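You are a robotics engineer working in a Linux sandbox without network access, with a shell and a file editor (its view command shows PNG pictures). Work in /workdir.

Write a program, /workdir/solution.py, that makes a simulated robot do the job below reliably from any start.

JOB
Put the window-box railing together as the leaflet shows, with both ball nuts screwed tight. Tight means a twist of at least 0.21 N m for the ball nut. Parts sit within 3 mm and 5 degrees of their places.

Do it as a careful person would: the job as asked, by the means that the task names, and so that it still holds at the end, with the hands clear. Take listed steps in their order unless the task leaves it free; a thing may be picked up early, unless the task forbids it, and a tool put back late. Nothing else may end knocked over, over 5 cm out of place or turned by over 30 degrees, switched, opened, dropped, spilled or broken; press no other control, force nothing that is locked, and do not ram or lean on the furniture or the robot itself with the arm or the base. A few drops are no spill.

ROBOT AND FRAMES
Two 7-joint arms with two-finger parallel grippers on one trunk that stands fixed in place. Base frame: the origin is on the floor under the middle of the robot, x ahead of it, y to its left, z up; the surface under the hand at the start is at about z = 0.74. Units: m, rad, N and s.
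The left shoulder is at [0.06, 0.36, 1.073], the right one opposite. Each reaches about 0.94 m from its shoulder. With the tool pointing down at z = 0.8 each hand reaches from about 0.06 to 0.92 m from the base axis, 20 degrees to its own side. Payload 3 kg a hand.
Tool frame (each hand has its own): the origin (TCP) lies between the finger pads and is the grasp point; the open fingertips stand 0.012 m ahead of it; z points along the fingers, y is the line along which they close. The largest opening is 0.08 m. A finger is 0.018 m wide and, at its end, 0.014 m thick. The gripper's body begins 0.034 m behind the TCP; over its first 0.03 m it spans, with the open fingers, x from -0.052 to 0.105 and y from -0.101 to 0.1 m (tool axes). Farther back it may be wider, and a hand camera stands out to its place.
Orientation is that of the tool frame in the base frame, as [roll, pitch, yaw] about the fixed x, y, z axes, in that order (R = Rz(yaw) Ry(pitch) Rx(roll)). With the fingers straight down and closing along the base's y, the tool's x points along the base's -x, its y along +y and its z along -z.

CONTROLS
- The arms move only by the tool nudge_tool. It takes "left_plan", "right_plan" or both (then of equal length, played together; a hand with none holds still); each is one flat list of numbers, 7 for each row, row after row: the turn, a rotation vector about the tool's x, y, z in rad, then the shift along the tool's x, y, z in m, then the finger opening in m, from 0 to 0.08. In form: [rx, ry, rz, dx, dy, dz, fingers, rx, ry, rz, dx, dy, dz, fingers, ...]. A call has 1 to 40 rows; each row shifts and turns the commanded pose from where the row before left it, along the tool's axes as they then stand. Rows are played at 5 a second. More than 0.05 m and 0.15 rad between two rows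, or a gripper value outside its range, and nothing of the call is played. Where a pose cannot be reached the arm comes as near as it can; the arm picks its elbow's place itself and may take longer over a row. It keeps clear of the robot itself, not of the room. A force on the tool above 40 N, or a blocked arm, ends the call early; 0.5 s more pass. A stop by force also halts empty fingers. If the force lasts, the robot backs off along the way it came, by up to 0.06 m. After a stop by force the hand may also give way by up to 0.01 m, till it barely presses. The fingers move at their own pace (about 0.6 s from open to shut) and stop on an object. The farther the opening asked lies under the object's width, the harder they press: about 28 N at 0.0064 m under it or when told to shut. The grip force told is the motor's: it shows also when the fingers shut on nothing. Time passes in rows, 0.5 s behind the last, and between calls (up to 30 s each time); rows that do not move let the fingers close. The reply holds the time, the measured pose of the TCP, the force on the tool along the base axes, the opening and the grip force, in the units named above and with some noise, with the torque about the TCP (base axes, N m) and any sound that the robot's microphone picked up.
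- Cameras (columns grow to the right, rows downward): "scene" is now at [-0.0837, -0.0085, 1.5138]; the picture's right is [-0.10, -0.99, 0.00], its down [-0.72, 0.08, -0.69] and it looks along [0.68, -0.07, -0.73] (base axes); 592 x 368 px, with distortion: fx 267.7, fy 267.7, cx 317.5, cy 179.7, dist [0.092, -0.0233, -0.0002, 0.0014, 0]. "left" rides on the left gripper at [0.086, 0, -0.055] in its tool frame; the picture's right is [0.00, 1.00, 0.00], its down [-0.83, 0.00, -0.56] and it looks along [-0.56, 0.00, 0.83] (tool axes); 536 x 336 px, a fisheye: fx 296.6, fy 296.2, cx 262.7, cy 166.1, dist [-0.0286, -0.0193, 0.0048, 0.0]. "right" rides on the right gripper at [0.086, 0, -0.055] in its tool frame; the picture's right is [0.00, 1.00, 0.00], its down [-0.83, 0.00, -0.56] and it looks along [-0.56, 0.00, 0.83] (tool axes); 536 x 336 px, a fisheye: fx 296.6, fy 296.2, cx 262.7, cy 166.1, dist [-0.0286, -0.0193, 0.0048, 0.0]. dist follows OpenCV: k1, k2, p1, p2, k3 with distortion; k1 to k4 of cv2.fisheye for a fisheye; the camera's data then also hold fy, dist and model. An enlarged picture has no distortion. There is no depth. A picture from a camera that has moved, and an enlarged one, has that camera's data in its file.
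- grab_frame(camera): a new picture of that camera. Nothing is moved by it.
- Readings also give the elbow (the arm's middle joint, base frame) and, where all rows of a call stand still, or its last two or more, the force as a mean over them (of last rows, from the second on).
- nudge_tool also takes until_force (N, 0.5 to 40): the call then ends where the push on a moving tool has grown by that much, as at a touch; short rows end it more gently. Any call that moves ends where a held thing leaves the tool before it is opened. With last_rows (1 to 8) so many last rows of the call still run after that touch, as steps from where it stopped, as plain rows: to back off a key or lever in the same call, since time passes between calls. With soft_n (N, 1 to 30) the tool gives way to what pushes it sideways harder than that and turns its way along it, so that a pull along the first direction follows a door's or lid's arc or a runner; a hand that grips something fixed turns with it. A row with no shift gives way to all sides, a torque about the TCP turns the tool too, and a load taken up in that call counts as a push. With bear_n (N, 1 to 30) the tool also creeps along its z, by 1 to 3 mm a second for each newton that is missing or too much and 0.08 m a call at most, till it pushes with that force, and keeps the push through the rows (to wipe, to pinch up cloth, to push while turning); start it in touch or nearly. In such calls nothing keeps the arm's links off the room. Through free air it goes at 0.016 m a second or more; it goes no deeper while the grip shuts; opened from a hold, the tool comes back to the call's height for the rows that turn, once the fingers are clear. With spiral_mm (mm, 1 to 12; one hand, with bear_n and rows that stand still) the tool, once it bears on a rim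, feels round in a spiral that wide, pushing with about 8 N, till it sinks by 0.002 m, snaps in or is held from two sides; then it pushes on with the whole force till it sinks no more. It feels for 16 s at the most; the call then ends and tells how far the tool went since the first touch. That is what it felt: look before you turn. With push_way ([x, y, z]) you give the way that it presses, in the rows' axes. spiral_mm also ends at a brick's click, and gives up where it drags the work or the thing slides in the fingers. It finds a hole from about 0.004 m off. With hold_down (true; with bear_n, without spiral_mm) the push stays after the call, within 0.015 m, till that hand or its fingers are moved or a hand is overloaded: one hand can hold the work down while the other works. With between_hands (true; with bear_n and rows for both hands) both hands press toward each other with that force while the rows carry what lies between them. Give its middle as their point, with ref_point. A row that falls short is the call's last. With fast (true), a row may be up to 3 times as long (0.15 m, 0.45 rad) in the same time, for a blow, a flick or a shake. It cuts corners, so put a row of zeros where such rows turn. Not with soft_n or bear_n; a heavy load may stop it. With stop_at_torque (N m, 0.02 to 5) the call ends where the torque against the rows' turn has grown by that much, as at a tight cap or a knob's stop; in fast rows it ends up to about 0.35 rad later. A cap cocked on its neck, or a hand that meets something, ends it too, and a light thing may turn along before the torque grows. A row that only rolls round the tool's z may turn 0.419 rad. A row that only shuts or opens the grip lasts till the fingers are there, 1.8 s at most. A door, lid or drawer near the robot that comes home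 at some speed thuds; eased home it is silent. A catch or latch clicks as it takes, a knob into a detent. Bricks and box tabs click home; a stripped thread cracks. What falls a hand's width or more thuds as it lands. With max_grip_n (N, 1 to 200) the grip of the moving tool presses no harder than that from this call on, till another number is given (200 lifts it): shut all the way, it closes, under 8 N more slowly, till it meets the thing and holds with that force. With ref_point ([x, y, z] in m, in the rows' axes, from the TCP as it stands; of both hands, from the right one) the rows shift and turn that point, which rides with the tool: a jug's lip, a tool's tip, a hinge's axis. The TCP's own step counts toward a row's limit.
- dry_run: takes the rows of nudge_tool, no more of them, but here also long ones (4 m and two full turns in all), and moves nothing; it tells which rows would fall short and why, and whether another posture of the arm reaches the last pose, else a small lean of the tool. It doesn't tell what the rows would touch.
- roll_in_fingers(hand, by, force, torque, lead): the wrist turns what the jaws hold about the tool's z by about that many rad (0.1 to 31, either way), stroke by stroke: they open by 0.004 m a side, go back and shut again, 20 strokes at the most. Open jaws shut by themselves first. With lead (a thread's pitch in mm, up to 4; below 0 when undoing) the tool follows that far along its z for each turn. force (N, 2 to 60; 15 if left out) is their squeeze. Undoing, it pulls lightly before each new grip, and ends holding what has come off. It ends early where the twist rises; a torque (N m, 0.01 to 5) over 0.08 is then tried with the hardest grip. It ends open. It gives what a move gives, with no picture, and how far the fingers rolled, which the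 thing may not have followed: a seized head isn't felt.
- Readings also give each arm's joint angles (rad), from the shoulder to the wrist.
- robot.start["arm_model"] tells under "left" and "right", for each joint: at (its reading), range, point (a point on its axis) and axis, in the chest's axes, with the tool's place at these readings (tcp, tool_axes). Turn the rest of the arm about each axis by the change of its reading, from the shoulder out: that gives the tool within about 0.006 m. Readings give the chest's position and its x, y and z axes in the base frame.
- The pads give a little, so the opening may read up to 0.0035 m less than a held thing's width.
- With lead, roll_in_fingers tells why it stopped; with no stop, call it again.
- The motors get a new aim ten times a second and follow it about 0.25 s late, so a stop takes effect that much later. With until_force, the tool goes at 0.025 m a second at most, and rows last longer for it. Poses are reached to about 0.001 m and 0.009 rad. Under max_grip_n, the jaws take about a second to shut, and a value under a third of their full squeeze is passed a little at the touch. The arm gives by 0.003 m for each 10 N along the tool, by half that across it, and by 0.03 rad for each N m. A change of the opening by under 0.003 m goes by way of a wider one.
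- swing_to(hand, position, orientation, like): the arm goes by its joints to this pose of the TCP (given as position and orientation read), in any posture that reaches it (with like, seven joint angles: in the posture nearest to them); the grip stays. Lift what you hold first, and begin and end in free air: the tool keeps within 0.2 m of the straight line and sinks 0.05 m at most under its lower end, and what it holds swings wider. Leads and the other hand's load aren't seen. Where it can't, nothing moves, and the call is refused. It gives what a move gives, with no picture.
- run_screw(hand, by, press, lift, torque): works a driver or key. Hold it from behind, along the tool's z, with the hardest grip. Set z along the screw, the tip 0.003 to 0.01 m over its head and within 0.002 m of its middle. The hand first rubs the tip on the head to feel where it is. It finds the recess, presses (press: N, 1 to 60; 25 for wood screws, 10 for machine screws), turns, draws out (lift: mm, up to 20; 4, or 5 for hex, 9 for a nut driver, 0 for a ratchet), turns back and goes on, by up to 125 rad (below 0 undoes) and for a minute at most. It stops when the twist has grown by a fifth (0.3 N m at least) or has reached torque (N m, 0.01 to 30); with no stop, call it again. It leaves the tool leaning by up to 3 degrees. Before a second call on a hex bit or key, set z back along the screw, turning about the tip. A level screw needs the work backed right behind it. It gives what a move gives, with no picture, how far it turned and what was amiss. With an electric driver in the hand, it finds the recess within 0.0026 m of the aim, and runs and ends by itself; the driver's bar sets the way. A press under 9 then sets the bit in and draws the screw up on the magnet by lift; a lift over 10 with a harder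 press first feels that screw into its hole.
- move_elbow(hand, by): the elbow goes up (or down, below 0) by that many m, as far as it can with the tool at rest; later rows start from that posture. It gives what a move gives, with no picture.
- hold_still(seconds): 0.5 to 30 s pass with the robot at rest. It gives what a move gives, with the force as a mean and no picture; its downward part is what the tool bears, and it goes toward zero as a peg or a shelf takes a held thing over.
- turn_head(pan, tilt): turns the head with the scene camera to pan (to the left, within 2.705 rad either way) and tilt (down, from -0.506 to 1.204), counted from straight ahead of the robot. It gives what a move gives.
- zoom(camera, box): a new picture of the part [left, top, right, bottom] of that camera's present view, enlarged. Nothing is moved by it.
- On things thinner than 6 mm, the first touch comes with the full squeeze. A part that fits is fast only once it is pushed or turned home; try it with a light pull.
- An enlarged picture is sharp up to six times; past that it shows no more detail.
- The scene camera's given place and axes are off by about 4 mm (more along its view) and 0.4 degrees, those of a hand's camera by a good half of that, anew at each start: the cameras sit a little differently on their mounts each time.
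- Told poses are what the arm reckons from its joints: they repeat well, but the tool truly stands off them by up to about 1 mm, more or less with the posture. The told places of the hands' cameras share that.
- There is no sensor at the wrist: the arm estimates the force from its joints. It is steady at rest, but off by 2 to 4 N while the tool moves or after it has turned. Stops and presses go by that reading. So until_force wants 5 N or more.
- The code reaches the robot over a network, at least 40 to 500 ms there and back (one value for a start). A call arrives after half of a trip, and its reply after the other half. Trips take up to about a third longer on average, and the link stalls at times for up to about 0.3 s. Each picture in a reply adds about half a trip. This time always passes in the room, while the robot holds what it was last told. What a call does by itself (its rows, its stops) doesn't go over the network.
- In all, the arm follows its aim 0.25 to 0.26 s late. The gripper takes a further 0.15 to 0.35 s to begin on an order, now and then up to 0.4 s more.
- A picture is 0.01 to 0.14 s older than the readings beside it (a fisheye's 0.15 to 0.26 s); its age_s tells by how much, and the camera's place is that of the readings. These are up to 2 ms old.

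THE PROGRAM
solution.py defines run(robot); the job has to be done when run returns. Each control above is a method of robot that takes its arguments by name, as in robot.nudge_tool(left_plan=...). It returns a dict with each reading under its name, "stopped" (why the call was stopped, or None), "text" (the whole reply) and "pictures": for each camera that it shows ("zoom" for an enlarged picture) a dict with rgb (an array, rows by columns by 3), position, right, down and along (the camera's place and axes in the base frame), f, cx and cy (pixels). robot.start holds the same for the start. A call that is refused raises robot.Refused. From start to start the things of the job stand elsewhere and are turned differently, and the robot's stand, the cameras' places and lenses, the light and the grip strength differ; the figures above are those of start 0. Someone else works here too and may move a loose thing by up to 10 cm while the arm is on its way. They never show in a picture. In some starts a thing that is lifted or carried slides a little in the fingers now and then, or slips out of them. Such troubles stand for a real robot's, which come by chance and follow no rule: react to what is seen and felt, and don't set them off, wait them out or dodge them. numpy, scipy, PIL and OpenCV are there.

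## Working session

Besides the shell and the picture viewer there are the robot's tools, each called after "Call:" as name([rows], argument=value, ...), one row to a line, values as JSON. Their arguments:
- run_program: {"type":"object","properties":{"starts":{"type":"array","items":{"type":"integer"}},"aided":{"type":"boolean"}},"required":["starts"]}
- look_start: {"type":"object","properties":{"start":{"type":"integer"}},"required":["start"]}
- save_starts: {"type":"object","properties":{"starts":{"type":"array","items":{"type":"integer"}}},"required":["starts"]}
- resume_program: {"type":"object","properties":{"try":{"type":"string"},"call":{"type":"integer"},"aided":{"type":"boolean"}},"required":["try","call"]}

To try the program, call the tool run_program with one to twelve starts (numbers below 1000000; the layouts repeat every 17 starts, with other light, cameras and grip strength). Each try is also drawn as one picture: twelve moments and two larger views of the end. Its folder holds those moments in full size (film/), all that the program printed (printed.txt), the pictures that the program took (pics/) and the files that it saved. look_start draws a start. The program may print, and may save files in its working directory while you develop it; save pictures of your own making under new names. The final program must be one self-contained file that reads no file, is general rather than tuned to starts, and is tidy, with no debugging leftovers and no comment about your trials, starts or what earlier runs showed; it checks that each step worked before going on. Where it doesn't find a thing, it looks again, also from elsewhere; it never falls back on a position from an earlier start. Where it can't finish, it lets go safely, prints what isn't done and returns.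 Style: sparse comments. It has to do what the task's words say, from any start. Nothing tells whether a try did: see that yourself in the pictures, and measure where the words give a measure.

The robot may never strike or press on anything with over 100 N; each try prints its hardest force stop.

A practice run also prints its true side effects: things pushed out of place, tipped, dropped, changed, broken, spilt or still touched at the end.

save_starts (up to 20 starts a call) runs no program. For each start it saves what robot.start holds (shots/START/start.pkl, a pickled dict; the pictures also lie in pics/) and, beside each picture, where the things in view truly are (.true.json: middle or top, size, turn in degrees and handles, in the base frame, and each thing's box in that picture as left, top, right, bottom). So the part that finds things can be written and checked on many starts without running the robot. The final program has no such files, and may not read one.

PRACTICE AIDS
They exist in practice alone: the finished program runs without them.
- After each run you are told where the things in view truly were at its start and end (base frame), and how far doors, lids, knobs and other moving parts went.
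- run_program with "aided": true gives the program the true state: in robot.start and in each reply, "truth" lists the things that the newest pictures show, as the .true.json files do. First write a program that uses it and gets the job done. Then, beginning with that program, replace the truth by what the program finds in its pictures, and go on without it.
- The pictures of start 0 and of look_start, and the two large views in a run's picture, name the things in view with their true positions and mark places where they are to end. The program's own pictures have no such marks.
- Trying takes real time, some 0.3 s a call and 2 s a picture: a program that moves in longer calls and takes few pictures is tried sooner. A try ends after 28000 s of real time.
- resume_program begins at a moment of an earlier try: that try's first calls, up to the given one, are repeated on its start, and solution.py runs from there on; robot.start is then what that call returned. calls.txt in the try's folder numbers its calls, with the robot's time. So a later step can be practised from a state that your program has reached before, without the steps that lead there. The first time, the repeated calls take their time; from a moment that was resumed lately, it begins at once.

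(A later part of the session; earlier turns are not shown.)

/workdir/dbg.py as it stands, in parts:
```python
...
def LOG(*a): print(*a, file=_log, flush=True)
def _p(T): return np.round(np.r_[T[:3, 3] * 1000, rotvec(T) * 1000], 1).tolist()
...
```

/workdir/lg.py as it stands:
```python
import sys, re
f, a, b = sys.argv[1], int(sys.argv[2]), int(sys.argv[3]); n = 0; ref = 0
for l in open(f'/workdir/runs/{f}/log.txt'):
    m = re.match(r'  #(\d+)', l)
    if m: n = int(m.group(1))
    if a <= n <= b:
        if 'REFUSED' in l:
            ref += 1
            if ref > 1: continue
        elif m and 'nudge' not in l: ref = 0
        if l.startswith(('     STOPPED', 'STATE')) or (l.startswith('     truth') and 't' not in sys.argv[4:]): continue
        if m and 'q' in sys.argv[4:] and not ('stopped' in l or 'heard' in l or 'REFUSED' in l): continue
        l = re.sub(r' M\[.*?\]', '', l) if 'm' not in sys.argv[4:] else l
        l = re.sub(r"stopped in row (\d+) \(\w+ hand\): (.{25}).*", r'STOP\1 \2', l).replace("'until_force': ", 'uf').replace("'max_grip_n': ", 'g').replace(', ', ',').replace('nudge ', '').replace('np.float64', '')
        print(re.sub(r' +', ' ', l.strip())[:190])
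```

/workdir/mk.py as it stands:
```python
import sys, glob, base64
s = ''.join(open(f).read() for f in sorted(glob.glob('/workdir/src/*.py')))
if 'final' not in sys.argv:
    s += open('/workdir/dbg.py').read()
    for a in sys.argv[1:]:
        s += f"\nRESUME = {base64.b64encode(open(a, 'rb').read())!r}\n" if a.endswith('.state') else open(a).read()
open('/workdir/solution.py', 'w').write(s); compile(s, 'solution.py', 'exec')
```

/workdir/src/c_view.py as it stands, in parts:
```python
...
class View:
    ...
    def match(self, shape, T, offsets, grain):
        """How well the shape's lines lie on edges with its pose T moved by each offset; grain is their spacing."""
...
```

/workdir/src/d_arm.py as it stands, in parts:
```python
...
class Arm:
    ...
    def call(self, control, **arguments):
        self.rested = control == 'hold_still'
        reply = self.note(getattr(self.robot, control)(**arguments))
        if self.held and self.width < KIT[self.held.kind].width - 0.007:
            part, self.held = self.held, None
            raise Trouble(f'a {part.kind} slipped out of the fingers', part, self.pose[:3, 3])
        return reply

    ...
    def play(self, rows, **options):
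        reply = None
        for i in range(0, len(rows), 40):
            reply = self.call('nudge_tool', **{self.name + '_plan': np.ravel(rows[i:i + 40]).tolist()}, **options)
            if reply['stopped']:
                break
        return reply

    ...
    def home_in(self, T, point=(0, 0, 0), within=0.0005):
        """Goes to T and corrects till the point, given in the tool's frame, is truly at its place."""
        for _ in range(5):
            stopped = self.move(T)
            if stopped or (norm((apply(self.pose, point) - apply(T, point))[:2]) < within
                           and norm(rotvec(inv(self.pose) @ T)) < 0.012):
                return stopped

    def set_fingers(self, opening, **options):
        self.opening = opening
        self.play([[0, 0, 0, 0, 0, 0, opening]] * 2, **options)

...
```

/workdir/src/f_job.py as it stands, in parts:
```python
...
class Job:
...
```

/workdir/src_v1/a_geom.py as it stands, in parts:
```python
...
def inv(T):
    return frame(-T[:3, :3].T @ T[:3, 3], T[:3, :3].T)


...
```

```bash
cd /workdir; ls runs | tail -3; grep -v "^  #" runs/023_start16/log.txt | cut -c1-220 | head -90; grep roll_ runs/023_start16/log.txt | cut -c1-300
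```

```text
022_start5
022_start9
023_start16
STATE 429
advance ball nut -0.175
take ball nut [ 0.5232 -0.332   0.7586] yaw -4 tilt 0 right cost 0.05 open 0.052 hand yaw -139 z [ 0. -0. -1.] > yaw -180 z [ 0.  0. -1.] at [ 0.591 -0.075  0.945]
     truth []
     fit v067_aim settle ball nut d[0.0, 0.3, -0.0, 0.0, -0.0, -8.3] s 0.84 like 0.95
insert
     truth []
     fit v068_sight measure ball nut d[0.4, -0.3, -0.6, 3.3, 0.6, -0.1] s 0.53 like 0.93
     fit v068_sight measure ball nut d[-0.1, 0.3, 0.6, -0.6, 0.3, -0.0] s 0.52 like 0.99
     fit v068_sight sight base d[-0.6, -0.7, -0.0, 0.0, -0.0, -0.1] s 0.71
['head pan, tilt: [0.002, 0.723]', 'fingers rolled: 16.93', 'strokes: 6'] ['stopped', 'text', 'time_s', 'left_position', 'left_orientation', 'left_wrist_force', 'left_mean force', 'left_wrist_torque', 'left_width', 'left
['head pan, tilt: [0.002, 0.723]', 'fingers rolled: 15.708', 'strokes: 6'] ['stopped', 'text', 'time_s', 'left_position', 'left_orientation', 'left_wrist_force', 'left_mean force', 'left_wrist_torque', 'left_width', 'lef
STROKE 0 shut (array([0.01, 0.08, 0.09]), array([0.3, 1. , 0.2]), 26.7, 0.0314) 
    turned (array([0.  , 0.07, 0.13]), array([ 0.1,  3.2, -0.5]), 27.2, 0.0314) 
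    open (array([0.12, 0.02, 0.07]), array([-0.5, -0.3, -0.7]), 0.1, 0.0445) 
   twist [-0.12  0.05  0.06] [0.6 3.5 0.2] [0.1, -0.4, -0.3, -2.3, 1.3, 749.7]
STROKE 1 shut (array([-0.16, -0.18, -0.22]), array([ 0. ,  0.4, -0.4]), 26.5, 0.0317) 
    turned (array([-0.17,  0.1 , -0.01]), array([0.3, 0.9, 0.5]), 25.9, 0.0314) 
    open (array([ 0.05, -0.16,  0.04]), array([-1.9, -0.2,  0.2]), 0.0, 0.0442) 
   twist [-0.22  0.26 -0.05] [2.2 1.1 0.3] [-0.5, 0.8, -0.5, -1.1, -1.6, 750.7]
STROKE 2 shut (array([ 0.07, -0.19, -0.01]), array([ 0.6,  2.8, -0.2]), 26.9, 0.032) 
    turned (array([-0.32, -0.02,  0.13]), array([-0.5,  3.5, -0.5]), 26.4, 0.032) 
    open (array([ 0.11, -0.12,  0.05]), array([-1.2, -0.4, -1.3]), 0.1, 0.0442) 
   twist [-0.43  0.1   0.08] [0.7 3.9 0.8] [0.3, -0.8, 0.5, -3.4, -1.3, 745.7]
STROKE 3 shut (array([-0.15, -0.1 ,  0.01]), array([ 0.6,  0.7, -0.1]), 27.2, 0.0323) 
    turned (array([-0.01,  0.01,  0.37]), array([-1.6, -0.9,  0.7]), 27.1, 0.0323) 
    open (array([-0.04, -0.06,  0.42]), array([-0.1, -0.1, -1. ]), 0.1, 0.0445) 
   twist [ 0.03  0.07 -0.05] [-1.5 -0.8  1.7] [0.3, 0.2, 0.0, 0.2, -2.1, 748.7]
STROKE 4 shut (array([-0.24, -0.1 ,  0.06]), array([-0.5, -0.6, -0.4]), 26.7, 0.0323) 
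    turned (array([-0.21, -0.14, -0.02]), array([-0.3,  0.8, -0.3]), 27.2, 0.0323) 
    open (array([-0.27,  0.  ,  0.03]), array([-0.5,  0.1, -0.4]), 0.0, 0.0442) 
   twist [ 0.06 -0.14 -0.05] [0.2 0.7 0.1] [0.2, 0.2, -0.5, 3.0, -3.2, 745.7]
STROKE 5 shut (array([-0.15, -0.11,  0.03]), array([-0.5,  0.8, -0.4]), 26.8, 0.032) 
    turned (array([-0.24, -0.29,  0.08]), array([-1.4, -2.4, -1.2]), 26.5, 0.032) 
    open (array([-0.2 , -0.06, -0.02]), array([-1.3, -0.1, -1.4]), 0.1, 0.0438) 
   twist [-0.04 -0.23  0.1 ] [-0.1 -2.3  0.2] [-0.3, 0.3, 0.7, -2.3, 4.6, 750.7]
STROKE 6 shut (array([0.09, 0.1 , 0.1 ]), array([-0.1,  0.6,  0.3]), 27.1, 0.0314) 
    turned (array([ 0.17, -0.17,  0.19]), array([ 0.3, -0.4, -1.4]), 27.0, 0.0314) 
    open (array([ 0.01, -0.04,  0.13]), array([-0.1, -0.5, -1.4]), 0.1, 0.0442) 
   twist [ 0.16 -0.13  0.06] [0.4 0.1 0. ] [-0.2, -0.3, -0.1, 0.4, 0.2, 748.7]
STROKE 7 shut (array([ 0.02, -0.26, -0.06]), array([-0.7,  1.7,  0.8]), 26.8, 0.0317) 
    turned (array([-0.03, -0.24,  0.2 ]), array([ 0.3, -0.3,  0.2]), 26.8, 0.032) 
    open (array([-0.15, -0.1 ,  0.07]), array([-0.3,  0. ,  0.5]), 0.1, 0.0442) 
   twist [ 0.12 -0.14  0.13] [ 0.6 -0.3 -0.3] [-0.3, -0.3, -0.4, -0.4, -0.2, 752.7]
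STROKE 8 shut (array([-0.19,  0.08, -0.2 ]), array([-0.7,  1.6,  0.4]), 27.1, 0.0314) 
    turned (array([ 0.19, -0.27,  0.53]), array([-2.3, -4.2, -0.7]), 27.0, 0.032) 
    open (array([ 0.01, -0.06,  0.32]), array([-0.3, -0.6, -0.6]), 0.1, 0.0438) 
   twist [ 0.18 -0.21  0.21] [-2.  -3.6 -0.1] [-0.3, -0.3, -0.1, 2.3, -1.3, 750.7]
STROKE 9 shut (array([0.03, 0.21, 0.31]), array([ 0.5, -1.2, -0.4]), 27.0, 0.0314) 
    turned (array([ 0.09, -0.49,  0.35]), array([0. , 2.1, 0.2]), 26.7, 0.0317) 
    open (array([ 0.04, -0.3 ,  0.1 ]), array([-0.6,  1. ,  0.1]), 0.1, 0.0438) 
   twist [ 0.05 -0.19  0.25] [0.6 1.1 0.1] [0.6, 0.4, -0.2, 1.7, -2.6, 752.7]
STROKE 10 shut (array([ 0.11, -0.14,  0.25]), array([-0.9, -2.9, -0.2]), 26.9, 0.0314) 
    turned (array([-0.1 , -0.08,  0.55]), array([ 1.8,  0.6, -0.8]), 26.6, 0.0317) 
    open (array([-0.02, -0.29,  0.31]), array([-1.6,  0. , -0.4]), 0.0, 0.0438) 
   twist [-0.08  0.21  0.24] [ 3.4  0.6 -0.4] [0.0, -0.4, -0.3, -6.5, 0.8, 748.7]
STROKE 11 shut (array([-0.1 , -0.04, -0.06]), array([-0.4, -0.9,  0. ]), 27.0, 0.0314) 
    turned (array([-0.03, -0.45,  0.36]), array([-1.4, -2.7,  0.3]), 27.2, 0.0317) 
    open (array([-0.16, -0.22,  0.14]), array([-0.9,  0.8,  0.8]), 0.0, 0.0438) 
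   twist [ 0.13 -0.23  0.22] [-0.5 -3.5 -0.5] [0.1, -0.1, -0.3, 0.4, -2.1, 741.7]
STROKE 12 shut (array([-0.04, -0.04,  0.06]), array([ 0.2, -3.4,  0.4]), 26.7, 0.0314) 
    turned (array([ 0.17, -0.36,  0.42]), array([-2.5,  0.6,  0.3]), 26.4, 0.0317) 
    open (array([-0.06, -0.17,  0.27]), array([-0.8,  0.9, -0.5]), 0.1, 0.0438) 
   twist [ 0.23 -0.19  0.15] [-1.7 -0.3  0.8] [0.5, -0.2, 0.1, 1.3, -1.7, 754.7]
STROKE 13 shut (array([ 0.13, -0.03,  0.07]), array([-0.7, -2.4,  0.7]), 26.8, 0.0314) 
    turned (array([ 0.06, -0.23,  0.44]), array([-0.2, -2.5, -0.9]), 27.0, 0.0317) 
    open (array([-0.05, -0.09,  0.12]), array([-0.9,  0.3, -0.8]), 0.0, 0.0435) 
   twist [ 0.11 -0.14  0.32] [ 0.7 -2.8 -0.1] [-0.5, -1.1, 0.5, -1.1, 4.0, 738.7]
seated ball nut -0.175
     truth []
     fit v069_seated seated ball nut d[-1.0, -2.0, 0.7, 0.0, -0.0, 0.9] s 0.90 like 0.96
   -> ball nut [ 0.5898 -0.0768  0.9488] yaw 0 tilt 0
  #447 768.9 roll_ r  {'by': 31, 'force': 20, 'lead': 1.25} p[0.5903, -0.0753, 0.9586] w0.0502 F[-1.0, -0.2, -1.6] M[0.06, -0.12, 0.4] q[-0.0, 2.0, 0.0, 0.9, 1.7] ['fingers rolled: 16.93', 'strokes: 6']
  #448 835.7 roll_ r  {'by': 16.07, 'force': 20, 'lead': 1.25} p[0.5904, -0.0758, 0.9559] w0.0483 F[-2.0, 0.1, -0.8] M[0.1, -0.21, 0.18] q[-0.0, 2.0, -0.0, 0.8, 1.7] ['fingers rolled: 15.708', 'strokes: 6']
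```

```bash
cd /workdir && tail -12 runs/023_start16/calls.txt; tail -14 runs/023_start16/log.txt | cut -c1-200; cat > exp8.py <<'EOF'

def _tw(arm, n=8):
    rs = [arm.call('hold_still', seconds=0.5) for _ in range(n)]
    return np.array([r[arm.name + '_wrist_torque'][2] for r in rs])
def _assemble(self):
    arm = self.arms[0]; arm.call('hold_still', seconds=0.5); arm.opening = 0.044; T = arm.pose
    for k in range(4):
        arm.set_fingers(0, max_grip_n=200)
        arm.play([[0, 0, 0.1, 0, 0, 0, 0]] * 3)
        b = _tw(arm)
        arm.set_fingers(0.044)
        c = _tw(arm)
        LOG('HELD', b, c, round(b.mean() - c.mean(), 3))
        arm.home_in(T)
    for shut in (0, 0.044):
      for tq in (0.1, 0.15, 0.2, 0.25, 0.3, 0.35, 0.2, 0.25, 0.3):
        arm.set_fingers(shut, max_grip_n=200)
        r = arm.play([[0, 0, 0.05, 0, 0, 0, shut]] * 10, stop_at_torque=tq)
        LOG('STOPAT', shut, tq, bool(r['stopped']), _p(inv(T) @ arm.pose), r[arm.name + '_wrist_torque'])
        arm.set_fingers(0.044)
        arm.home_in(T)
    for tq in (0.2, 0.25, 0.28, 0.31):
        r = arm.call('roll_in_fingers', hand=arm.name, by=2.5, force=60, torque=tq, lead=0.01)
        LOG('ROLL', tq, r['stopped'], _p(inv(T) @ arm.pose))
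        arm.opening = 0.044
        arm.home_in(T)
Job.assemble = _assemble
Job.finish = lambda self: None
EOF
python3 mk.py runs/022_start16/s0429.state exp8.py
```

```text
561 997.7 s nudge_tool
562 999.2 s hold_still
563 1000.8 s nudge_tool
564 1002.4 s hold_still
565 1004.1 s nudge_tool
566 1004.9 s nudge_tool
567 1005.6 s nudge_tool
568 1006.3 s nudge_tool
569 1007.1 s nudge_tool
570 1008.0 s nudge_tool
571 1009.1 s hold_still
572 1009.1 s zoom
STROKE 13 shut (array([ 0.13, -0.03,  0.07]), array([-0.7, -2.4,  0.7]), 26.8, 0.0314) 
    turned (array([ 0.06, -0.23,  0.44]), array([-0.2, -2.5, -0.9]), 27.0, 0.0317) 
    open (array([-0.05, -0.09,  0.12]), array([-0.9,  0.3, -0.8]), 0.0, 0.0435) 
   twist [ 0.11 -0.14  0.32] [ 0.7 -2.8 -0.1] [-0.5, -1.1, 0.5, -1.1, 4.0, 738.7]
  #565 1004.1 nudge r 6  p[0.5898, -0.0741, 0.9541] w0.0435 F[0.4, -0.2, -0.5] M[0.04, 0.23, 0.14] q[0.2, 2.0, -0.1, 0.8, 0.5] 
  #566 1004.9 nudge r 1  p[0.5899, -0.0759, 0.9535] w0.0435 F[-0.1, 0.3, 0.0] M[0.04, 0.18, 0.13] q[0.2, 2.0, -0.1, 0.9, 0.5] 
  #567 1005.6 nudge r 1  p[0.5898, -0.0758, 0.9535] w0.0435 F[-0.2, 0.5, -0.4] M[0.02, 0.15, 0.11] q[0.2, 2.0, -0.1, 0.9, 0.5] 
  #568 1006.3 nudge r 1  p[0.5912, -0.0756, 0.9533] w0.0435 F[-0.6, 0.3, -0.3] M[-0.05, 0.03, 0.1] q[0.2, 2.0, -0.1, 0.9, 0.5] 
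  #569 1007.1 nudge r 1  p[0.5901, -0.0747, 0.9533] w0.0435 F[-0.7, 0.7, -0.5] M[0.01, -0.12, 0.09] q[0.2, 2.0, -0.1, 0.8, 0.5] 
  #570 1008.0 nudge r 2  p[0.5893, -0.0754, 1.0085] w0.0435 F[0.0, -1.0, 0.0] M[0.06, -0.03, 0.1] q[0.2, 2.0, -0.0, 1.0, 0.5] 
seated ball nut -0.175
     truth []
     fit v069_seated seated ball nut d[-1.0, -2.0, 0.7, 0.0, -0.0, 0.9] s 0.90 like 0.96
   -> ball nut [ 0.5898 -0.0768  0.9488] yaw 0 tilt 0
```

Call:
resume_program(try="023_start16", call=569)

```text
start 16: the program ran to its end; ended at 1283 s after 203 calls; force stops 0; side effects: none; picture: runs/024_start16/film.png
truly, at the start (base frame, m): picket middle [0.464, 0.446, 0.848], turned -85.0 degrees; small collar middle [0.656, -0.323, 0.748], turned 152.0 degrees; finial middle [0.646, -0.381, 0.768], turned 8.0 degrees; picket middle [0.516, 0.451, 0.848], turned -85.0 degrees; small collar middle [0.48, 0.079, 0.748], turned 21.0 degrees; finial middle [0.385, -0.396, 0.768], turned 160.0 degrees; picket middle [0.568, 0.455, 0.848], turned -85.0 degrees; small collar middle [0.422, -0.156, 0.748], turned -35.0 degrees; finial middle [0.665, -0.206, 0.768], turned 95.0 degrees; picket middle [0.62, 0.46, 0.848], turned -85.0 degrees; small collar middle [0.474, -0.144, 0.748], turned -72.0 degrees; finial middle [0.728, 0.021, 0.768], turned -94.0 degrees; picket middle [0.671, 0.464, 0.848], turned -85.0 degrees; small collar middle [0.752, -0.083, 0.748], turned -141.0 degrees; finial middle [0.633, -0.159, 0.768], turned -150.0 degrees; top rail middle [0.424, 0.167, 0.747], turned -93.0 degrees
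truly, at the end (base frame, m): picket middle [0.59, -0.012, 0.851], turned -89.0 degrees; small collar middle [0.59, 0.1, 0.794], turned -90.0 degrees; finial middle [0.646, -0.381, 0.768], turned 8.0 degrees; picket middle [0.591, 0.156, 0.851], turned 0.0 degrees; small collar middle [0.59, -0.011, 0.794], turned 1.0 degrees; finial middle [0.385, -0.396, 0.768], turned 160.0 degrees; picket middle [0.591, 0.044, 0.851], turned -90.0 degrees; small collar middle [0.59, 0.156, 0.794], turned 90.0 degrees; finial middle [0.665, -0.206, 0.768], turned 95.0 degrees; picket middle [0.591, 0.212, 0.851], turned 0.0 degrees; small collar middle [0.59, 0.212, 0.794], turned 180.0 degrees; finial middle [0.52, 0.196, 0.768], turned 90.0 degrees; picket middle [0.591, 0.1, 0.851], turned -90.0 degrees; small collar middle [0.59, 0.045, 0.794], turned -90.0 degrees; finial middle [0.546, -0.224, 0.768], turned 180.0 degrees; top rail middle [0.59, 0.1, 0.923], turned -90.0 degrees
Not done: 2 x ball nut not fitted; 5 x finial not fitted
calls 632 pictures 66 sim 1283.1 real 498 cpu 2
```

```bash
cd /workdir && grep -v "^  #" runs/024_start16/log.txt | cut -c1-220 | head -60; grep roll_ runs/024_start16/log.txt | cut -c1-300
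```

```text
HELD [ 0.07  0.03  0.2   0.    0.09  0.    0.06 -0.07] [-0.13 -0.13 -0.14 -0.16 -0.15 -0.14 -0.14 -0.11] 0.185
HELD [0.23 0.16 0.3  0.33 0.25 0.17 0.2  0.17] [0.12 0.09 0.1  0.12 0.14 0.14 0.13 0.16] 0.101
HELD [0.3  0.18 0.33 0.07 0.03 0.33 0.28 0.1 ] [0.12 0.12 0.13 0.11 0.12 0.09 0.11 0.1 ] 0.09
HELD [0.32 0.35 0.21 0.38 0.38 0.12 0.17 0.45] [0.07 0.09 0.08 0.07 0.07 0.07 0.05 0.05] 0.229
     STOPPED stopped in row 2 (right hand): the torque grew by the amount asked; the commanded pose is now the measured one
STOPAT 0 0.1 True [-1.0, -0.6, 0.3, 1.8, 0.1, 24.0] [0.23, 0.03, -0.03]
     STOPPED stopped in row 2 (right hand): the torque grew by the amount asked; the commanded pose is now the measured one
STOPAT 0 0.15 True [0.2, -0.5, 0.2, 1.8, 0.1, 29.0] [-0.07, -0.15, -0.26]
     STOPPED stopped in row 3 (right hand): the torque grew by the amount asked; the commanded pose is now the measured one
STOPAT 0 0.2 True [-0.7, -0.4, -0.1, -0.2, -1.9, 40.0] [0.17, -0.16, -0.2]
     STOPPED stopped in row 2 (right hand): the torque grew by the amount asked; the commanded pose is now the measured one
STOPAT 0 0.25 True [-0.0, -0.4, 0.3, -2.4, 9.1, 33.0] [0.23, -0.17, 0.02]
     STOPPED stopped in row 3 (right hand): the torque grew by the amount asked; the commanded pose is now the measured one
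STOPAT 0 0.3 True [-0.2, -0.5, 0.2, -4.2, -1.9, 38.0] [0.05, 0.14, -0.42]
     STOPPED stopped in row 3 (right hand): the torque grew by the amount asked; the commanded pose is now the measured one
STOPAT 0 0.35 True [-0.4, -0.4, -0.0, -2.6, 0.2, 90.0] [0.05, 0.08, -0.2]
     STOPPED stopped in row 2 (right hand): the torque grew by the amount asked; the commanded pose is now the measured one
STOPAT 0 0.2 True [-0.2, -0.4, -0.1, -4.2, -2.0, 27.0] [0.0, 0.14, -0.01]
     STOPPED stopped in row 3 (right hand): the torque grew by the amount asked; the commanded pose is now the measured one
STOPAT 0 0.25 True [-0.4, -0.4, -0.1, 1.8, -1.8, 35.0] [0.14, -0.3, -0.15]
     STOPPED stopped in row 3 (right hand): the torque grew by the amount asked; the commanded pose is now the measured one
STOPAT 0 0.3 True [-0.5, -0.4, -0.1, -0.2, -1.9, 36.0] [-0.14, -0.05, -0.25]
STOPAT 0.044 0.1 False [0.1, -0.2, -0.4, 2.6, -1.8, 502.0] [-0.24, -0.11, -0.1]
STOPAT 0.044 0.15 False [0.2, -0.1, 0.2, -3.0, -0.2, 499.0] [0.09, -0.16, 0.1]
STOPAT 0.044 0.2 False [-0.1, -0.7, 0.4, 3.9, 1.5, 494.0] [-0.06, 0.06, 0.09]
     STOPPED stopped in row 10 (right hand): the torque grew by the amount asked; the commanded pose is now the measured one
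STOPAT 0.044 0.25 True [-0.4, -0.7, -0.2, -2.9, -0.2, 490.0] [0.3, -0.2, 0.19]
STOPAT 0.044 0.3 False [-0.3, -0.5, 0.2, -3.2, 0.8, 495.0] [-0.17, -0.11, -0.06]
     STOPPED stopped in row 10 (right hand): the torque grew by the amount asked; the commanded pose is now the measured one
STOPAT 0.044 0.35 True [-0.5, -0.1, -0.0, 2.1, 8.4, 498.9] [-0.03, -0.02, 0.37]
STOPAT 0.044 0.2 False [-0.2, -0.3, 0.1, 1.9, 1.1, 501.0] [-0.18, -0.03, -0.14]
     STOPPED stopped in row 10 (right hand): the torque grew by the amount asked; the commanded pose is now the measured one
STOPAT 0.044 0.25 True [-0.9, -0.4, -0.9, -5.2, 1.2, 464.0] [-0.01, 0.19, 0.19]
STOPAT 0.044 0.3 False [-0.4, 0.4, -0.5, 2.4, -0.9, 499.0] [-0.09, -0.12, 0.15]
     STOPPED the twist at the wrist rose to the torque asked for
ROLL 0.2 the twist at the wrist rose to the torque asked for [-0.0, -0.4, -0.6, 0.7, 0.1, 36.0]
     STOPPED the twist at the wrist rose to the torque asked for
ROLL 0.25 the twist at the wrist rose to the torque asked for [-0.1, -0.5, 0.2, -3.2, 0.1, 35.0]
     STOPPED the twist at the wrist rose to the torque asked for
ROLL 0.28 the twist at the wrist rose to the torque asked for [-0.2, -0.6, -0.3, -3.6, 7.1, 35.0]
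     STOPPED the twist at the wrist rose to the torque asked for
ROLL 0.31 the twist at the wrist rose to the torque asked for [0.2, -0.4, 0.6, -4.4, -1.9, 36.0]
  #613 1230.2 roll_ r  {'by': 2.5, 'force': 60, 'torque': 0.2, 'lead': 0.01} p[0.5898, -0.075, 0.954] w0.0483 F[0.4, 0.2, -0.4] M[-0.2, 0.12, -0.03] q[0.2, 2.0, -0.1, 0.9, 0.6] ['fingers rolled: 0.017', 'strokes: 2', 'stopped: the twist at the wrist rose to the torque asked for']
  #615 1244.5 roll_ r  {'by': 2.5, 'force': 60, 'torque': 0.25, 'lead': 0.01} p[0.5899, -0.0751, 0.9532] w0.0483 F[1.4, 0.1, -0.6] M[-0.15, -0.04, 0.12] q[0.2, 2.0, -0.1, 0.9, 0.6] ['fingers rolled: 0.017', 'strokes: 2', 'stopped: the twist at the wrist rose to the torque asked for']
  #621 1261.7 roll_ r  {'by': 2.5, 'force': 60, 'torque': 0.28, 'lead': 0.01} p[0.59, -0.0752, 0.9537] w0.0483 F[1.8, -0.2, -1.2] M[-0.32, 0.03, 0.01] q[0.2, 2.0, -0.1, 0.9, 0.6] ['fingers rolled: 0.017', 'strokes: 2', 'stopped: the twist at the wrist rose to the torque asked for']
  #627 1278.9 roll_ r  {'by': 2.5, 'force': 60, 'torque': 0.31, 'lead': 0.01} p[0.5896, -0.075, 0.9528] w0.0483 F[1.4, 0.9, -1.1] M[-0.22, -0.09, -0.06] q[0.2, 2.0, -0.1, 0.9, 0.6] ['fingers rolled: 0.017', 'strokes: 2', 'stopped: the twist at the wrist rose to the torque asked for']
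```

```bash
cd /workdir; cat > t16.py <<'EOF'
import re, glob, sys
for f in sorted(glob.glob(f'runs/{sys.argv[1]}_start*/log.txt')):
    L = open(f).read().split('\n'); takes = 0; t0 = None; out = []
    for i, l in enumerate(L):
        if l.startswith('take '): takes += 1; tk = l; seq = []; t0 = None
        m = re.match(r'  #(\d+) ([\d.]+) (\w+) (\w) (\d*) (\{.*?\})? ?p\[(.*?)\] w([\d.]+)', l)
        if m and takes:
            if t0 is None and m.group(6) and 'max_grip' in m.group(6): t0 = float(m.group(2))
            elif t0: seq.append(f"{m.group(3)[:2]}@{float(m.group(2)) - t0:.1f}z{float(m.group(7).split(',')[2]):.2f}")
            if 'left the tool' in l:
                nxt = [x for x in L[i:i + 400] if x.startswith('   ' + tk.split('[')[0][5:])][:1]
                out.append(f"  #{m.group(1)} take{takes} {tk[5:50]} | {' '.join(seq[-6:])} | at [{m.group(7)}] -> {nxt and nxt[0].split('[')[1]}")
    print(f, 'takes', takes); print('\n'.join(out))
EOF
python3 t16.py 022; python3 t16.py 020; python3 t16.py 01[0-9] | grep -v "^$" | head -40
```

```text
runs/022_start0/log.txt takes 27

runs/022_start12/log.txt takes 17
  #318 take14 picket collar [ 0.4866 -0.0643  0.7484] yaw 1 | nu@1.3z0.77 nu@3.5z0.98 | at [0.4821, -0.0644, 0.9751] -> []
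runs/022_start14/log.txt takes 16

runs/022_start15/log.txt takes 15

runs/022_start16/log.txt takes 30
  #526 take20 ball nut [ 0.4312 -0.294   0.7586] yaw 1 tilt | nu@0.8z0.78 nu@2.0z0.85 | at [0.4289, -0.2946, 0.846] ->  0.4257 -0.288   0.7586] yaw 14 tilt 0
  #603 take21 ball nut [ 0.4257 -0.288   0.7586] yaw 14 til | nu@1.0z0.78 nu@2.6z1.00 sw@4.6z1.02 | at [0.5469, -0.1584, 1.0165] ->  0.5396 -0.0567  0.7586] yaw 28 tilt 0
runs/022_start4/log.txt takes 11
  #263 take11 picket [0.5002 0.3677 0.8485] yaw 29 tilt 1 l | nu@1.5z0.99 nu@3.5z1.18 sw@6.4z1.18 | at [0.6396, 0.2122, 1.1799] -> 0.7162 0.2163 0.7751] yaw -109 tilt 73
runs/022_start5/log.txt takes 29
  #375 take15 picket collar [ 0.4946 -0.04    0.7484] yaw 5 | nu@1.0z0.77 nu@2.1z0.82 | at [0.4937, -0.0392, 0.8241] ->  0.4944 -0.041   0.7484] yaw 60 tilt 0
runs/022_start9/log.txt takes 38
  #155 take5 finial [ 0.7484 -0.2471  0.7677] yaw -3 tilt  | nu@1.0z0.78 nu@2.6z1.00 sw@3.8z1.00 | at [0.7389, -0.2212, 0.9993] ->  0.689  -0.1082  0.751 ] yaw -20 tilt 90
  #169 take6 picket collar [0.7414 0.0385 0.7484] yaw 34 t | nu@1.9z0.77 | at [0.7424, 0.0392, 0.7695] -> 0.741  0.0371 0.7484] yaw 34 tilt 0
  #281 take12 picket [0.6662 0.3164 0.8485] yaw -8 tilt 0 l | nu@1.4z0.99 nu@3.2z1.18 sw@5.4z1.18 nu@6.8z1.00 nu@10.0z0.98 | at [0.6396, 0.0557, 0.9792] ->  0.6151 -0.4312  0.753 ] yaw -28 tilt 90
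  #360 take16 picket collar [ 0.5828 -0.4009  0.7484] yaw - | nu@1.0z0.77 nu@3.2z1.00 | at [0.5808, -0.3995, 1.0007] ->  0.6151 -0.4312  0.753 ] yaw -28 tilt 90
  #736 take29 ball nut [ 0.5381 -0.4944  0.7578] yaw -45 ti | nu@1.0z0.78 nu@2.6z1.00 sw@5.5z1.01 | at [0.6898, 0.0846, 1.0121] ->  0.7336 -0.2122  0.7586] yaw 36 tilt 0
  #792 take32 finial [0.4452 0.1301 0.7678] yaw 0 tilt 0 le | nu@1.0z0.78 nu@2.7z1.00 sw@5.6z1.01 | at [0.631, -0.0986, 1.0103] ->  0.5838 -0.0162  0.7677] yaw 52 tilt 0
  #854 take35 finial [ 0.6483 -0.2955  0.7677] yaw -6 tilt  | nu@1.0z0.78 nu@3.2z1.04 | at [0.6477, -0.2966, 1.0403] ->  0.6478 -0.294   0.7678] yaw 84 tilt 0
runs/020_start0/log.txt takes 33

runs/020_start12/log.txt takes 31

runs/020_start15/log.txt takes 28

runs/020_start16/log.txt takes 27
  #206 take5 post collar [ 0.6861 -0.2612  0.7493] yaw -11 | nu@0.9z0.77 nu@3.2z1.00 | at [0.6851, -0.2621, 1.0009] ->  0.6738 -0.2758  0.7493] yaw -6 tilt 0
  #344 take9 post collar [ 0.6746 -0.2749  0.7536] yaw 174 | nu@0.9z0.78 nu@2.1z0.84 | at [0.6755, -0.2783, 0.8394] ->  0.6748 -0.2759  0.7493] yaw -5 tilt 0
  #378 take10 post collar [ 0.6748 -0.2759  0.7493] yaw -5  | nu@0.9z0.77 nu@2.9z0.97 | at [0.6743, -0.2767, 0.9666] ->  0.6792 -0.2764  0.7493] yaw 9 tilt 0
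runs/020_start4/log.txt takes 33

runs/020_start5/log.txt takes 12

runs/020_start8/log.txt takes 33

runs/020_start9/log.txt takes 33
  #105 take2 post collar [ 0.5783 -0.2628  0.7493] yaw 68  | nu@0.9z0.77 nu@2.7z1.00 sw@4.9z1.00 nu@6.6z0.79 nu@7.4z0.79 nu@10.1z0.75 | at [0.4447, 0.2353, 0.7528] -> []
runs/010_start4/log.txt takes 0
runs/011_start4/log.txt takes 8
runs/012_start4/log.txt takes 5
  #256 take3 picket collar right at [ 0.441 -0.194  0.74 ] |  | at [0.4399, -0.195, 0.7703] -> []
runs/013_start4/log.txt takes 1
  #379 take1 rail left at [0.495 0.099 0.74 ] cost 0.34 le |  | at [0.4933, 0.0996, 0.956] -> []
runs/014_start4/log.txt takes 1
runs/015_start4/log.txt takes 4
  #400 take2 ball nut right at [ 0.564 -0.238  0.74 ] cost |  | at [0.5642, -0.2376, 1.0007] -> []
runs/016_start4/log.txt takes 5
runs/017_start2/log.txt takes 2
runs/017_start3/log.txt takes 0
runs/018_start3/log.txt takes 6
runs/019_start0/log.txt takes 4
runs/019_start1/log.txt takes 4
runs/019_start10/log.txt takes 4
runs/019_start11/log.txt takes 4
runs/019_start12/log.txt takes 4
  #92 take2 finial right at [ 0.534 -0.274  0.74 ] cost 0 |  | at [0.5262, -0.2809, 0.9605] -> []
runs/019_start13/log.txt takes 4
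runs/019_start14/log.txt takes 4
runs/019_start5/log.txt takes 4
  #93 take3 ball nut right at [ 0.816 -0.329  0.74 ] cost |  | at [0.4905, -0.1985, 0.8874] -> []
runs/019_start6/log.txt takes 4
runs/019_start7/log.txt takes 4
runs/019_start8/log.txt takes 4
  #73 take2 finial right at [ 0.445 -0.233  0.74 ] cost 0 |  | at [0.6143, 0.2324, 0.9859] -> []
runs/019_start9/log.txt takes 4
```

```bash
cd /workdir && python3 lg.py 022_start4 215 300 | grep -v "^fit.*inspect" | cut -c1-180 | head -70; python3 lg.py 022_start14 366 384 | cut -c1-180;  python3 lg.py 022_start15 356 370 | cut -c1-180
```

```text
#215 378.1 l 4 p[0.5909,0.4189,0.9852] w0.0119 F[0.4,0.3,-2.5] q[-0.0,2.2,0.0,0.9,0.4]
insert
#216 380.1 l 5 p[0.591,0.4194,1.1807] w0.0119 F[0.1,0.8,-2.0] q[-0.0,1.9,-0.0,1.4,0.4]
#217 382.6 swing l p[0.6397,0.1011,1.1805] w0.0119 F[1.1,-0.5,-2.0] q[0.0,1.5,-0.0,1.4,0.4]
#218 384.8 l 4 p[0.6405,0.099,1.0008] w0.0119 F[0.5,0.6,-2.3] q[0.0,1.8,-0.0,1.0,0.4]
fit v036_sight measure picket d[0.2,0.8,0.3,0.2,-0.8,-0.3] s 0.88 like 0.68
fit v036_sight measure picket d[0.1,-0.0,0.8,-16.5,-1.4,0.5] s 0.87 like 0.65
fit v036_sight sight base d[-0.7,0.2,-0.0,0.0,0.0,-0.9] s 0.66
#221 387.4 l 1 p[0.6377,0.1002,0.9799] w0.0119 F[0.1,0.1,-1.0] q[0.0,1.8,-0.0,1.0,0.4]
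#222 389.8 l 9 {uf10} p[0.6394,0.0993,0.9394] w0.0119 F[-0.4,1.0,5.6] q[0.0,1.9,-0.0,0.9,0.4]
#223 392.1 l 2 {g200} p[0.6394,0.0993,0.9395] w0.0229 F[0.3,1.0,0.8] q[0.0,1.9,-0.0,0.9,0.4]
#224 393.2 l 2 p[0.6392,0.0994,0.9909] w0.0229 F[1.5,0.1,-1.1] q[0.0,1.8,-0.0,1.0,0.4]
seated picket 0.0
fit v037_seated seated picket d[-0.3,-0.6,-0.5,-0.5,3.5,4.5] s 0.96 like 0.87
-> picket [0.6395 0.0993 0.851 ] yaw 0 tilt 0
advance picket 0.056
take picket [0.5508 0.3877 0.8485] yaw 29 tilt 0 left cost 0.08 open 0.032 hand yaw -151 z [-0. -0. -1.] > yaw -180 z [ 0. -0. -1.] at [0.639 0.156 0.786]
#227 397.7 swing l p[0.5516,0.3877,1.0258] w0.0229 F[-0.1,0.1,-0.6] q[-0.0,2.3,0.0,0.9,0.4]
fit v038_aim aim picket d[-0.3,-0.2,-0.0,4.7,-6.3,-1.8] s 0.10 like 0.21
TROUBLE a picket is not where it was
recover
look_round
#230 401.5 swing l p[0.5058,0.3871,1.0699] w0.0229 F[-0.1,0.9,0.7] q[-0.0,2.2,-0.0,1.4,-0.0]
missing {}
picket [0.5002 0.3677 0.8485] yaw 29 tilt 1
picket [0.5458 0.3929 0.8485] yaw 29 tilt 0
advance picket 0.056
take picket [0.5458 0.3929 0.8485] yaw 29 tilt 0 left cost 0.08 open 0.032 hand yaw -151 z [ 0. 0. -1.] > yaw -180 z [ 0. -0. -1.] at [0.639 0.156 0.786]
#233 406.6 swing l p[0.5454,0.3927,1.0255] w0.0229 F[0.4,0.6,0.6] q[-0.0,2.3,-0.0,0.9,0.4]
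fit v040_aim aim picket d[-1.7,0.5,0.0,0.5,6.0,2.6] s 1.00 like 0.78
#236 409.2 l 2 p[0.5446,0.3929,0.986] w0.0319 F[0.7,2.7,-0.6] q[-0.0,2.4,-0.0,0.8,0.4]
#237 411.9 l 3 {uf8} p[0.5452,0.3927,0.9363] w0.0319 F[-1.2,-0.5,1.4] q[-0.0,2.4,0.0,0.7,0.4]
#238 413.4 l 2 {g200} p[0.5451,0.3927,0.9363] w0.0119 F[-0.9,-0.1,1.3] q[-0.0,2.4,0.0,0.7,0.4]
#239 414.8 l 4 p[0.5453,0.3928,0.9856] w0.0119 F[-0.3,-1.1,-1.5] q[-0.0,2.4,0.0,0.8,0.4]
insert
#240 416.8 l 5 p[0.5449,0.3931,1.1808] w0.0119 F[0.1,-0.7,-1.9] q[-0.0,2.0,0.0,1.3,0.4]
#241 419.2 swing l p[0.6392,0.1564,1.18] w0.0119 F[-0.2,-0.9,-1.4] q[0.0,1.6,-0.0,1.4,0.3]
#242 421.4 l 4 p[0.6393,0.1554,1.0012] w0.0119 F[-1.4,-1.8,-2.2] q[0.0,1.9,-0.0,1.0,0.3]
fit v041_sight measure picket d[0.1,1.5,-0.7,-0.5,-1.2,0.4] s 0.87 like 0.73
fit v041_sight measure picket d[0.2,0.2,-0.1,-63.7,0.0,0.4] s 0.75 like 0.73
fit v041_sight sight base d[-0.4,0.2,-0.0,-0.0,0.0,-0.3] s 0.57
#245 424.0 l 1 p[0.6367,0.1566,0.9808] w0.0119 F[0.8,-1.5,-1.6] q[0.0,1.9,0.0,0.9,0.3]
#246 424.8 l 1 p[0.6365,0.1556,0.9796] w0.0119 F[-0.3,-1.5,-1.4] q[0.0,1.9,-0.0,0.9,0.3]
#247 425.7 l 1 p[0.6376,0.1558,0.9812] w0.0119 F[0.0,-1.5,-1.8] q[0.0,1.9,-0.0,0.9,0.3]
#248 426.6 l 1 p[0.6375,0.1568,0.9807] w0.0119 F[-0.1,-1.5,-1.2] q[0.0,1.9,-0.0,0.9,0.4]
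#249 428.2 l 1 p[0.6368,0.1558,0.979] w0.0119 F[-0.5,-1.6,-1.8] q[0.0,1.9,-0.0,0.9,0.3]
#250 430.7 l 9 {uf10} p[0.6368,0.1558,0.9393] w0.0119 F[3.3,-0.4,3.3] q[0.0,2.0,-0.0,0.8,0.3]
#251 432.4 l 2 {g200} p[0.6369,0.1559,0.9393] w0.0229 F[1.2,-0.8,0.6] q[0.0,2.0,-0.0,0.8,0.3]
#252 433.5 l 2 p[0.6365,0.1559,0.9922] w0.0229 F[0.8,-0.2,0.0] q[0.0,1.9,-0.0,1.0,0.3]
seated picket 0.056
fit v042_seated seated picket d[-0.2,-0.5,-0.9,-1.2,5.3,5.2] s 0.96 like 0.92
-> picket [0.6396 0.1554 0.8506] yaw 0 tilt 0
advance picket 0.112
take picket [0.5002 0.3677 0.8485] yaw 29 tilt 1 left cost 0.04 open 0.032 hand yaw 119 z [-0.01 0. -1. ] > yaw -180 z [ 0. -0. -1.] at [0.639 0.212 0.786]
#255 438.2 swing l p[0.502,0.3677,1.0258] w0.0229 F[1.0,-0.1,-0.9] q[-0.0,2.5,-0.0,0.9,-1.1]
fit v043_aim aim picket d[0.2,-0.3,-0.0,-9.7,-6.6,-0.3] s 1.00 like 0.75
#258 440.8 l 2 p[0.4991,0.3682,0.986] w0.0319 F[0.6,-0.4,0.4] q[-0.1,2.5,-0.0,0.8,-1.1]
#259 443.5 l 3 {uf8} p[0.4995,0.3677,0.936] w0.0319 F[0.4,1.1,-0.2] q[-0.1,2.6,0.0,0.7,-1.1]
#260 445.1 l 2 {g200} p[0.4996,0.3678,0.9362] w0.0119 F[1.1,1.3,-0.1] q[-0.1,2.6,-0.0,0.7,-1.1]
#261 446.6 l 4 p[0.4995,0.368,0.9855] w0.0119 F[0.4,0.8,-2.7] q[-0.1,2.5,-0.0,0.8,-1.1]
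insert
#262 448.6 l 5 p[0.5002,0.3678,1.1805] w0.0119 F[0.9,1.1,-2.8] q[-0.0,2.2,-0.0,1.3,-1.1]
#263 451.5 swing l p[0.6396,0.2122,1.1799] w0.0 F[-1.4,-0.1,0.0] q[0.1,1.6,-0.0,1.4,0.3] ['heard: thud','stopped (left hand): the held thing left the tool; the commanded pose is no
#264 453.2 l 2 {g200} p[0.6396,0.2123,1.1798] w0.0502 F[-1.2,0.1,0.1] q[0.1,1.6,-0.0,1.4,0.3]
seated picket 0.112
fit v044_seated seated picket d[0.1,-0.3,-0.1,1.1,1.6,3.4] s 0.24 like -0.28
#267 456.6 swing l p[0.5225,0.1822,1.0597] w0.0502 F[-0.8,1.0,0.1] q[0.0,2.3,-0.1,0.9,0.7]
fit v045_seated seated picket d[0.0,-0.1,0.4,1.8,0.9,-4.7] s 0.10 like -0.01
#270 459.9 swing l p[0.5225,0.242,1.059] w0.0502 F[0.1,-0.5,0.6] q[-0.0,2.4,0.0,0.9,0.0]
fit v046_seated seated picket d[-0.1,-0.2,0.0,1.5,-1.0,2.0] s 0.08 like -0.06
#366 597.1 r 1 p[0.5864,0.0568,0.9747] w0.0253 F[-0.4,-0.9,-0.6] q[0.0,1.9,-0.6,0.6,-2.0]
#367 597.9 r 1 p[0.585,0.0558,0.976] w0.0253 F[-0.2,-0.7,-1.0] q[0.0,2.0,-0.6,0.6,-2.0]
#368 600.4 r 10 {uf10} p[0.5857,0.0559,0.9292] w0.0253 F[0.4,0.6,0.3] q[0.0,2.0,-0.6,0.5,-2.0]
lower
#369 601.9 r 2 {g5} p[0.5856,0.0557,0.9287] w0.0259 F[0.7,0.6,0.2] q[0.0,2.0,-0.6,0.5,-2.0]
#370 608.1 r 28 p[0.5785,0.0562,0.917] w0.0259 F[0.2,0.7,0.4] q[-0.5,2.0,-1.9,0.7,-0.6]
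#371 613.3 r 12 {uf12,g10} p[0.5806,0.0555,0.8045] w0.0259 F[4.3,2.6,1.0] q[-0.4,1.9,-2.0,0.7,-0.3]
#372 615.1 r 2 {g200} p[0.5807,0.0556,0.8041] w0.0368 F[-0.3,0.0,-0.1] q[-0.4,1.9,-2.0,0.7,-0.3]
#373 616.0 r 2 p[0.5275,0.0552,0.8236] w0.0368 F[0.9,-0.4,-0.3] q[-0.4,2.1,-2.0,0.8,-0.3]
seated picket collar 0.056
fit v057_seated seated picket collar d[0.7,0.2,-0.5,0.0,0.0,1.1] s 0.90 like 0.00
-> picket collar [0.59 0.0559 0.7934] yaw 0 tilt 0
advance picket collar 0.112
take picket collar [ 0.5083 -0.2348 0.7484] yaw 36 tilt 0 right cost 1.61 open 0.046 hand yaw 36 z [ 0.42 0.31 -0.85] > yaw 0 z [ 0.52 0. -0.85] at [0.589 0.112 0.954]
#376 623.9 swing r p[0.4193,-0.2995,0.9334] w0.0368 F[5.8,9.2,0.6] q[-0.0,2.9,1.4,0.2,1.4]
fit v058_aim settle picket collar d[-0.2,-0.4,-0.0,0.0,-0.0,-6.4] s 0.91 like 0.80
#379 627.1 r 6 p[0.485,-0.251,0.7986] w0.0458 F[6.2,8.5,0.2] q[-0.1,2.5,2.4,0.2,0.5]
#380 629.7 r 3 {uf8} p[0.5067,-0.2352,0.7574] w0.0458 F[-0.7,-0.3,-0.8] q[-0.1,2.4,2.4,0.3,0.4]
#381 631.6 r 2 {g200} p[0.5066,-0.2352,0.7574] w0.0253 F[-0.4,-0.4,-0.7] q[-0.1,2.4,2.4,0.3,0.4]
#382 632.6 r 2 p[0.5063,-0.2356,0.772] w0.0253 F[0.4,0.1,-1.3] q[-0.1,2.4,2.4,0.3,0.5]
insert
TROUBLE there is no free way for the arm
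recover
put_back
set_down
#383 634.8 r 7 {uf7} p[0.507,-0.235,0.7575] w0.0253 F[-1.0,0.8,-1.1] q[-0.1,2.4,2.4,0.3,0.4] ["STOP5 the force on the tool cha
#384 636.0 r 2 {g200} p[0.507,-0.2351,0.7575] w0.0362 F[-1.0,0.9,-0.5] q[-0.1,2.4,2.4,0.3,0.4]
#358 608.0 r 1 p[0.6852,-0.001,0.9758] w0.0254 F[0.0,0.0,3.1] q[0.0,1.8,-0.4,0.6,-2.3]
#359 609.0 r 1 p[0.6861,-0.0017,0.9763] w0.0254 F[0.5,-0.5,2.6] q[0.0,1.8,-0.4,0.6,-2.3]
#360 609.9 r 1 p[0.686,-0.0015,0.9766] w0.0254 F[0.0,-0.7,2.1] q[0.0,1.8,-0.4,0.6,-2.3]
#361 612.6 r 10 {uf10} p[0.6852,-0.0013,0.93] w0.0254 F[-1.5,1.4,0.7] q[0.0,1.8,-0.5,0.5,-2.2]
lower
#362 614.1 r 2 {g5} p[0.6853,-0.0017,0.9305] w0.0258 F[-1.9,1.4,-0.5] q[0.0,1.8,-0.5,0.5,-2.2]
#363 620.4 r 28 p[0.6777,-0.0008,0.9173] w0.0258 F[-0.5,2.2,-1.2] q[-1.5,1.9,-0.8,-0.4,-0.9]
#364 623.5 r 6 {uf12,g10} p[0.6786,-0.0014,0.8595] w0.0258 F[3.2,0.1,2.2] q[-1.4,1.9,-0.6,-0.4,-0.9]
#365 625.2 r 2 {g200} p[0.6776,-0.0012,0.8592] w0.0368 F[0.7,0.3,0.9] q[-1.4,1.9,-0.6,-0.4,-0.9]
#366 626.4 r 2 p[0.6262,-0.0007,0.8795] w0.0368 F[2.7,-0.8,-0.1] q[-1.4,2.1,-0.6,-0.4,-1.0]
seated picket collar 0.0
fit v056_seated seated picket collar d[-1.5,-1.1,-0.0,-0.0,-0.0,-7.6] s 0.81 like 0.00
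-> picket collar [ 0.6891 -0.0017 0.7939] yaw -0 tilt 0
advance picket collar 0.056
take picket collar [ 0.8634 -0.3805 0.7484] yaw 70 tilt 0 right cost 1.13 open 0.046 hand yaw -20 z [ 0.38 -0.14 -0.91] > yaw 0 z [ 0.41 0. -0.91] at [0.691 0.055 0.954]
TROUBLE there is no free way for the arm
recover
find_base_again
recover
find_base_again
recover
find_base_again
recover
find_base_again
recover
find_base_again
recover
find_base_again
recover
find_base_again
recover
find_base_again
recover
find_base_again
recover
find_base_again
recover
find_base_again
recover
find_base_again
recover
find_base_again
recover
find_base_again
recover
find_base_again
recover
find_base_again
recover
find_base_again
recover
find_base_again
recover
find_base_again
#369 638.6 r 5 p[0.6264,-0.0018,1.0799] w0.0796 F[-0.4,-0.9,-1.2] q[-1.6,2.1,-0.9,-0.2,-1.3]
#370 644.1 swing r p[0.3001,-0.6204,1.15] w0.0796 F[2.5,0.1,-0.8] q[0.0,2.5,0.0,1.3,-0.2]
```

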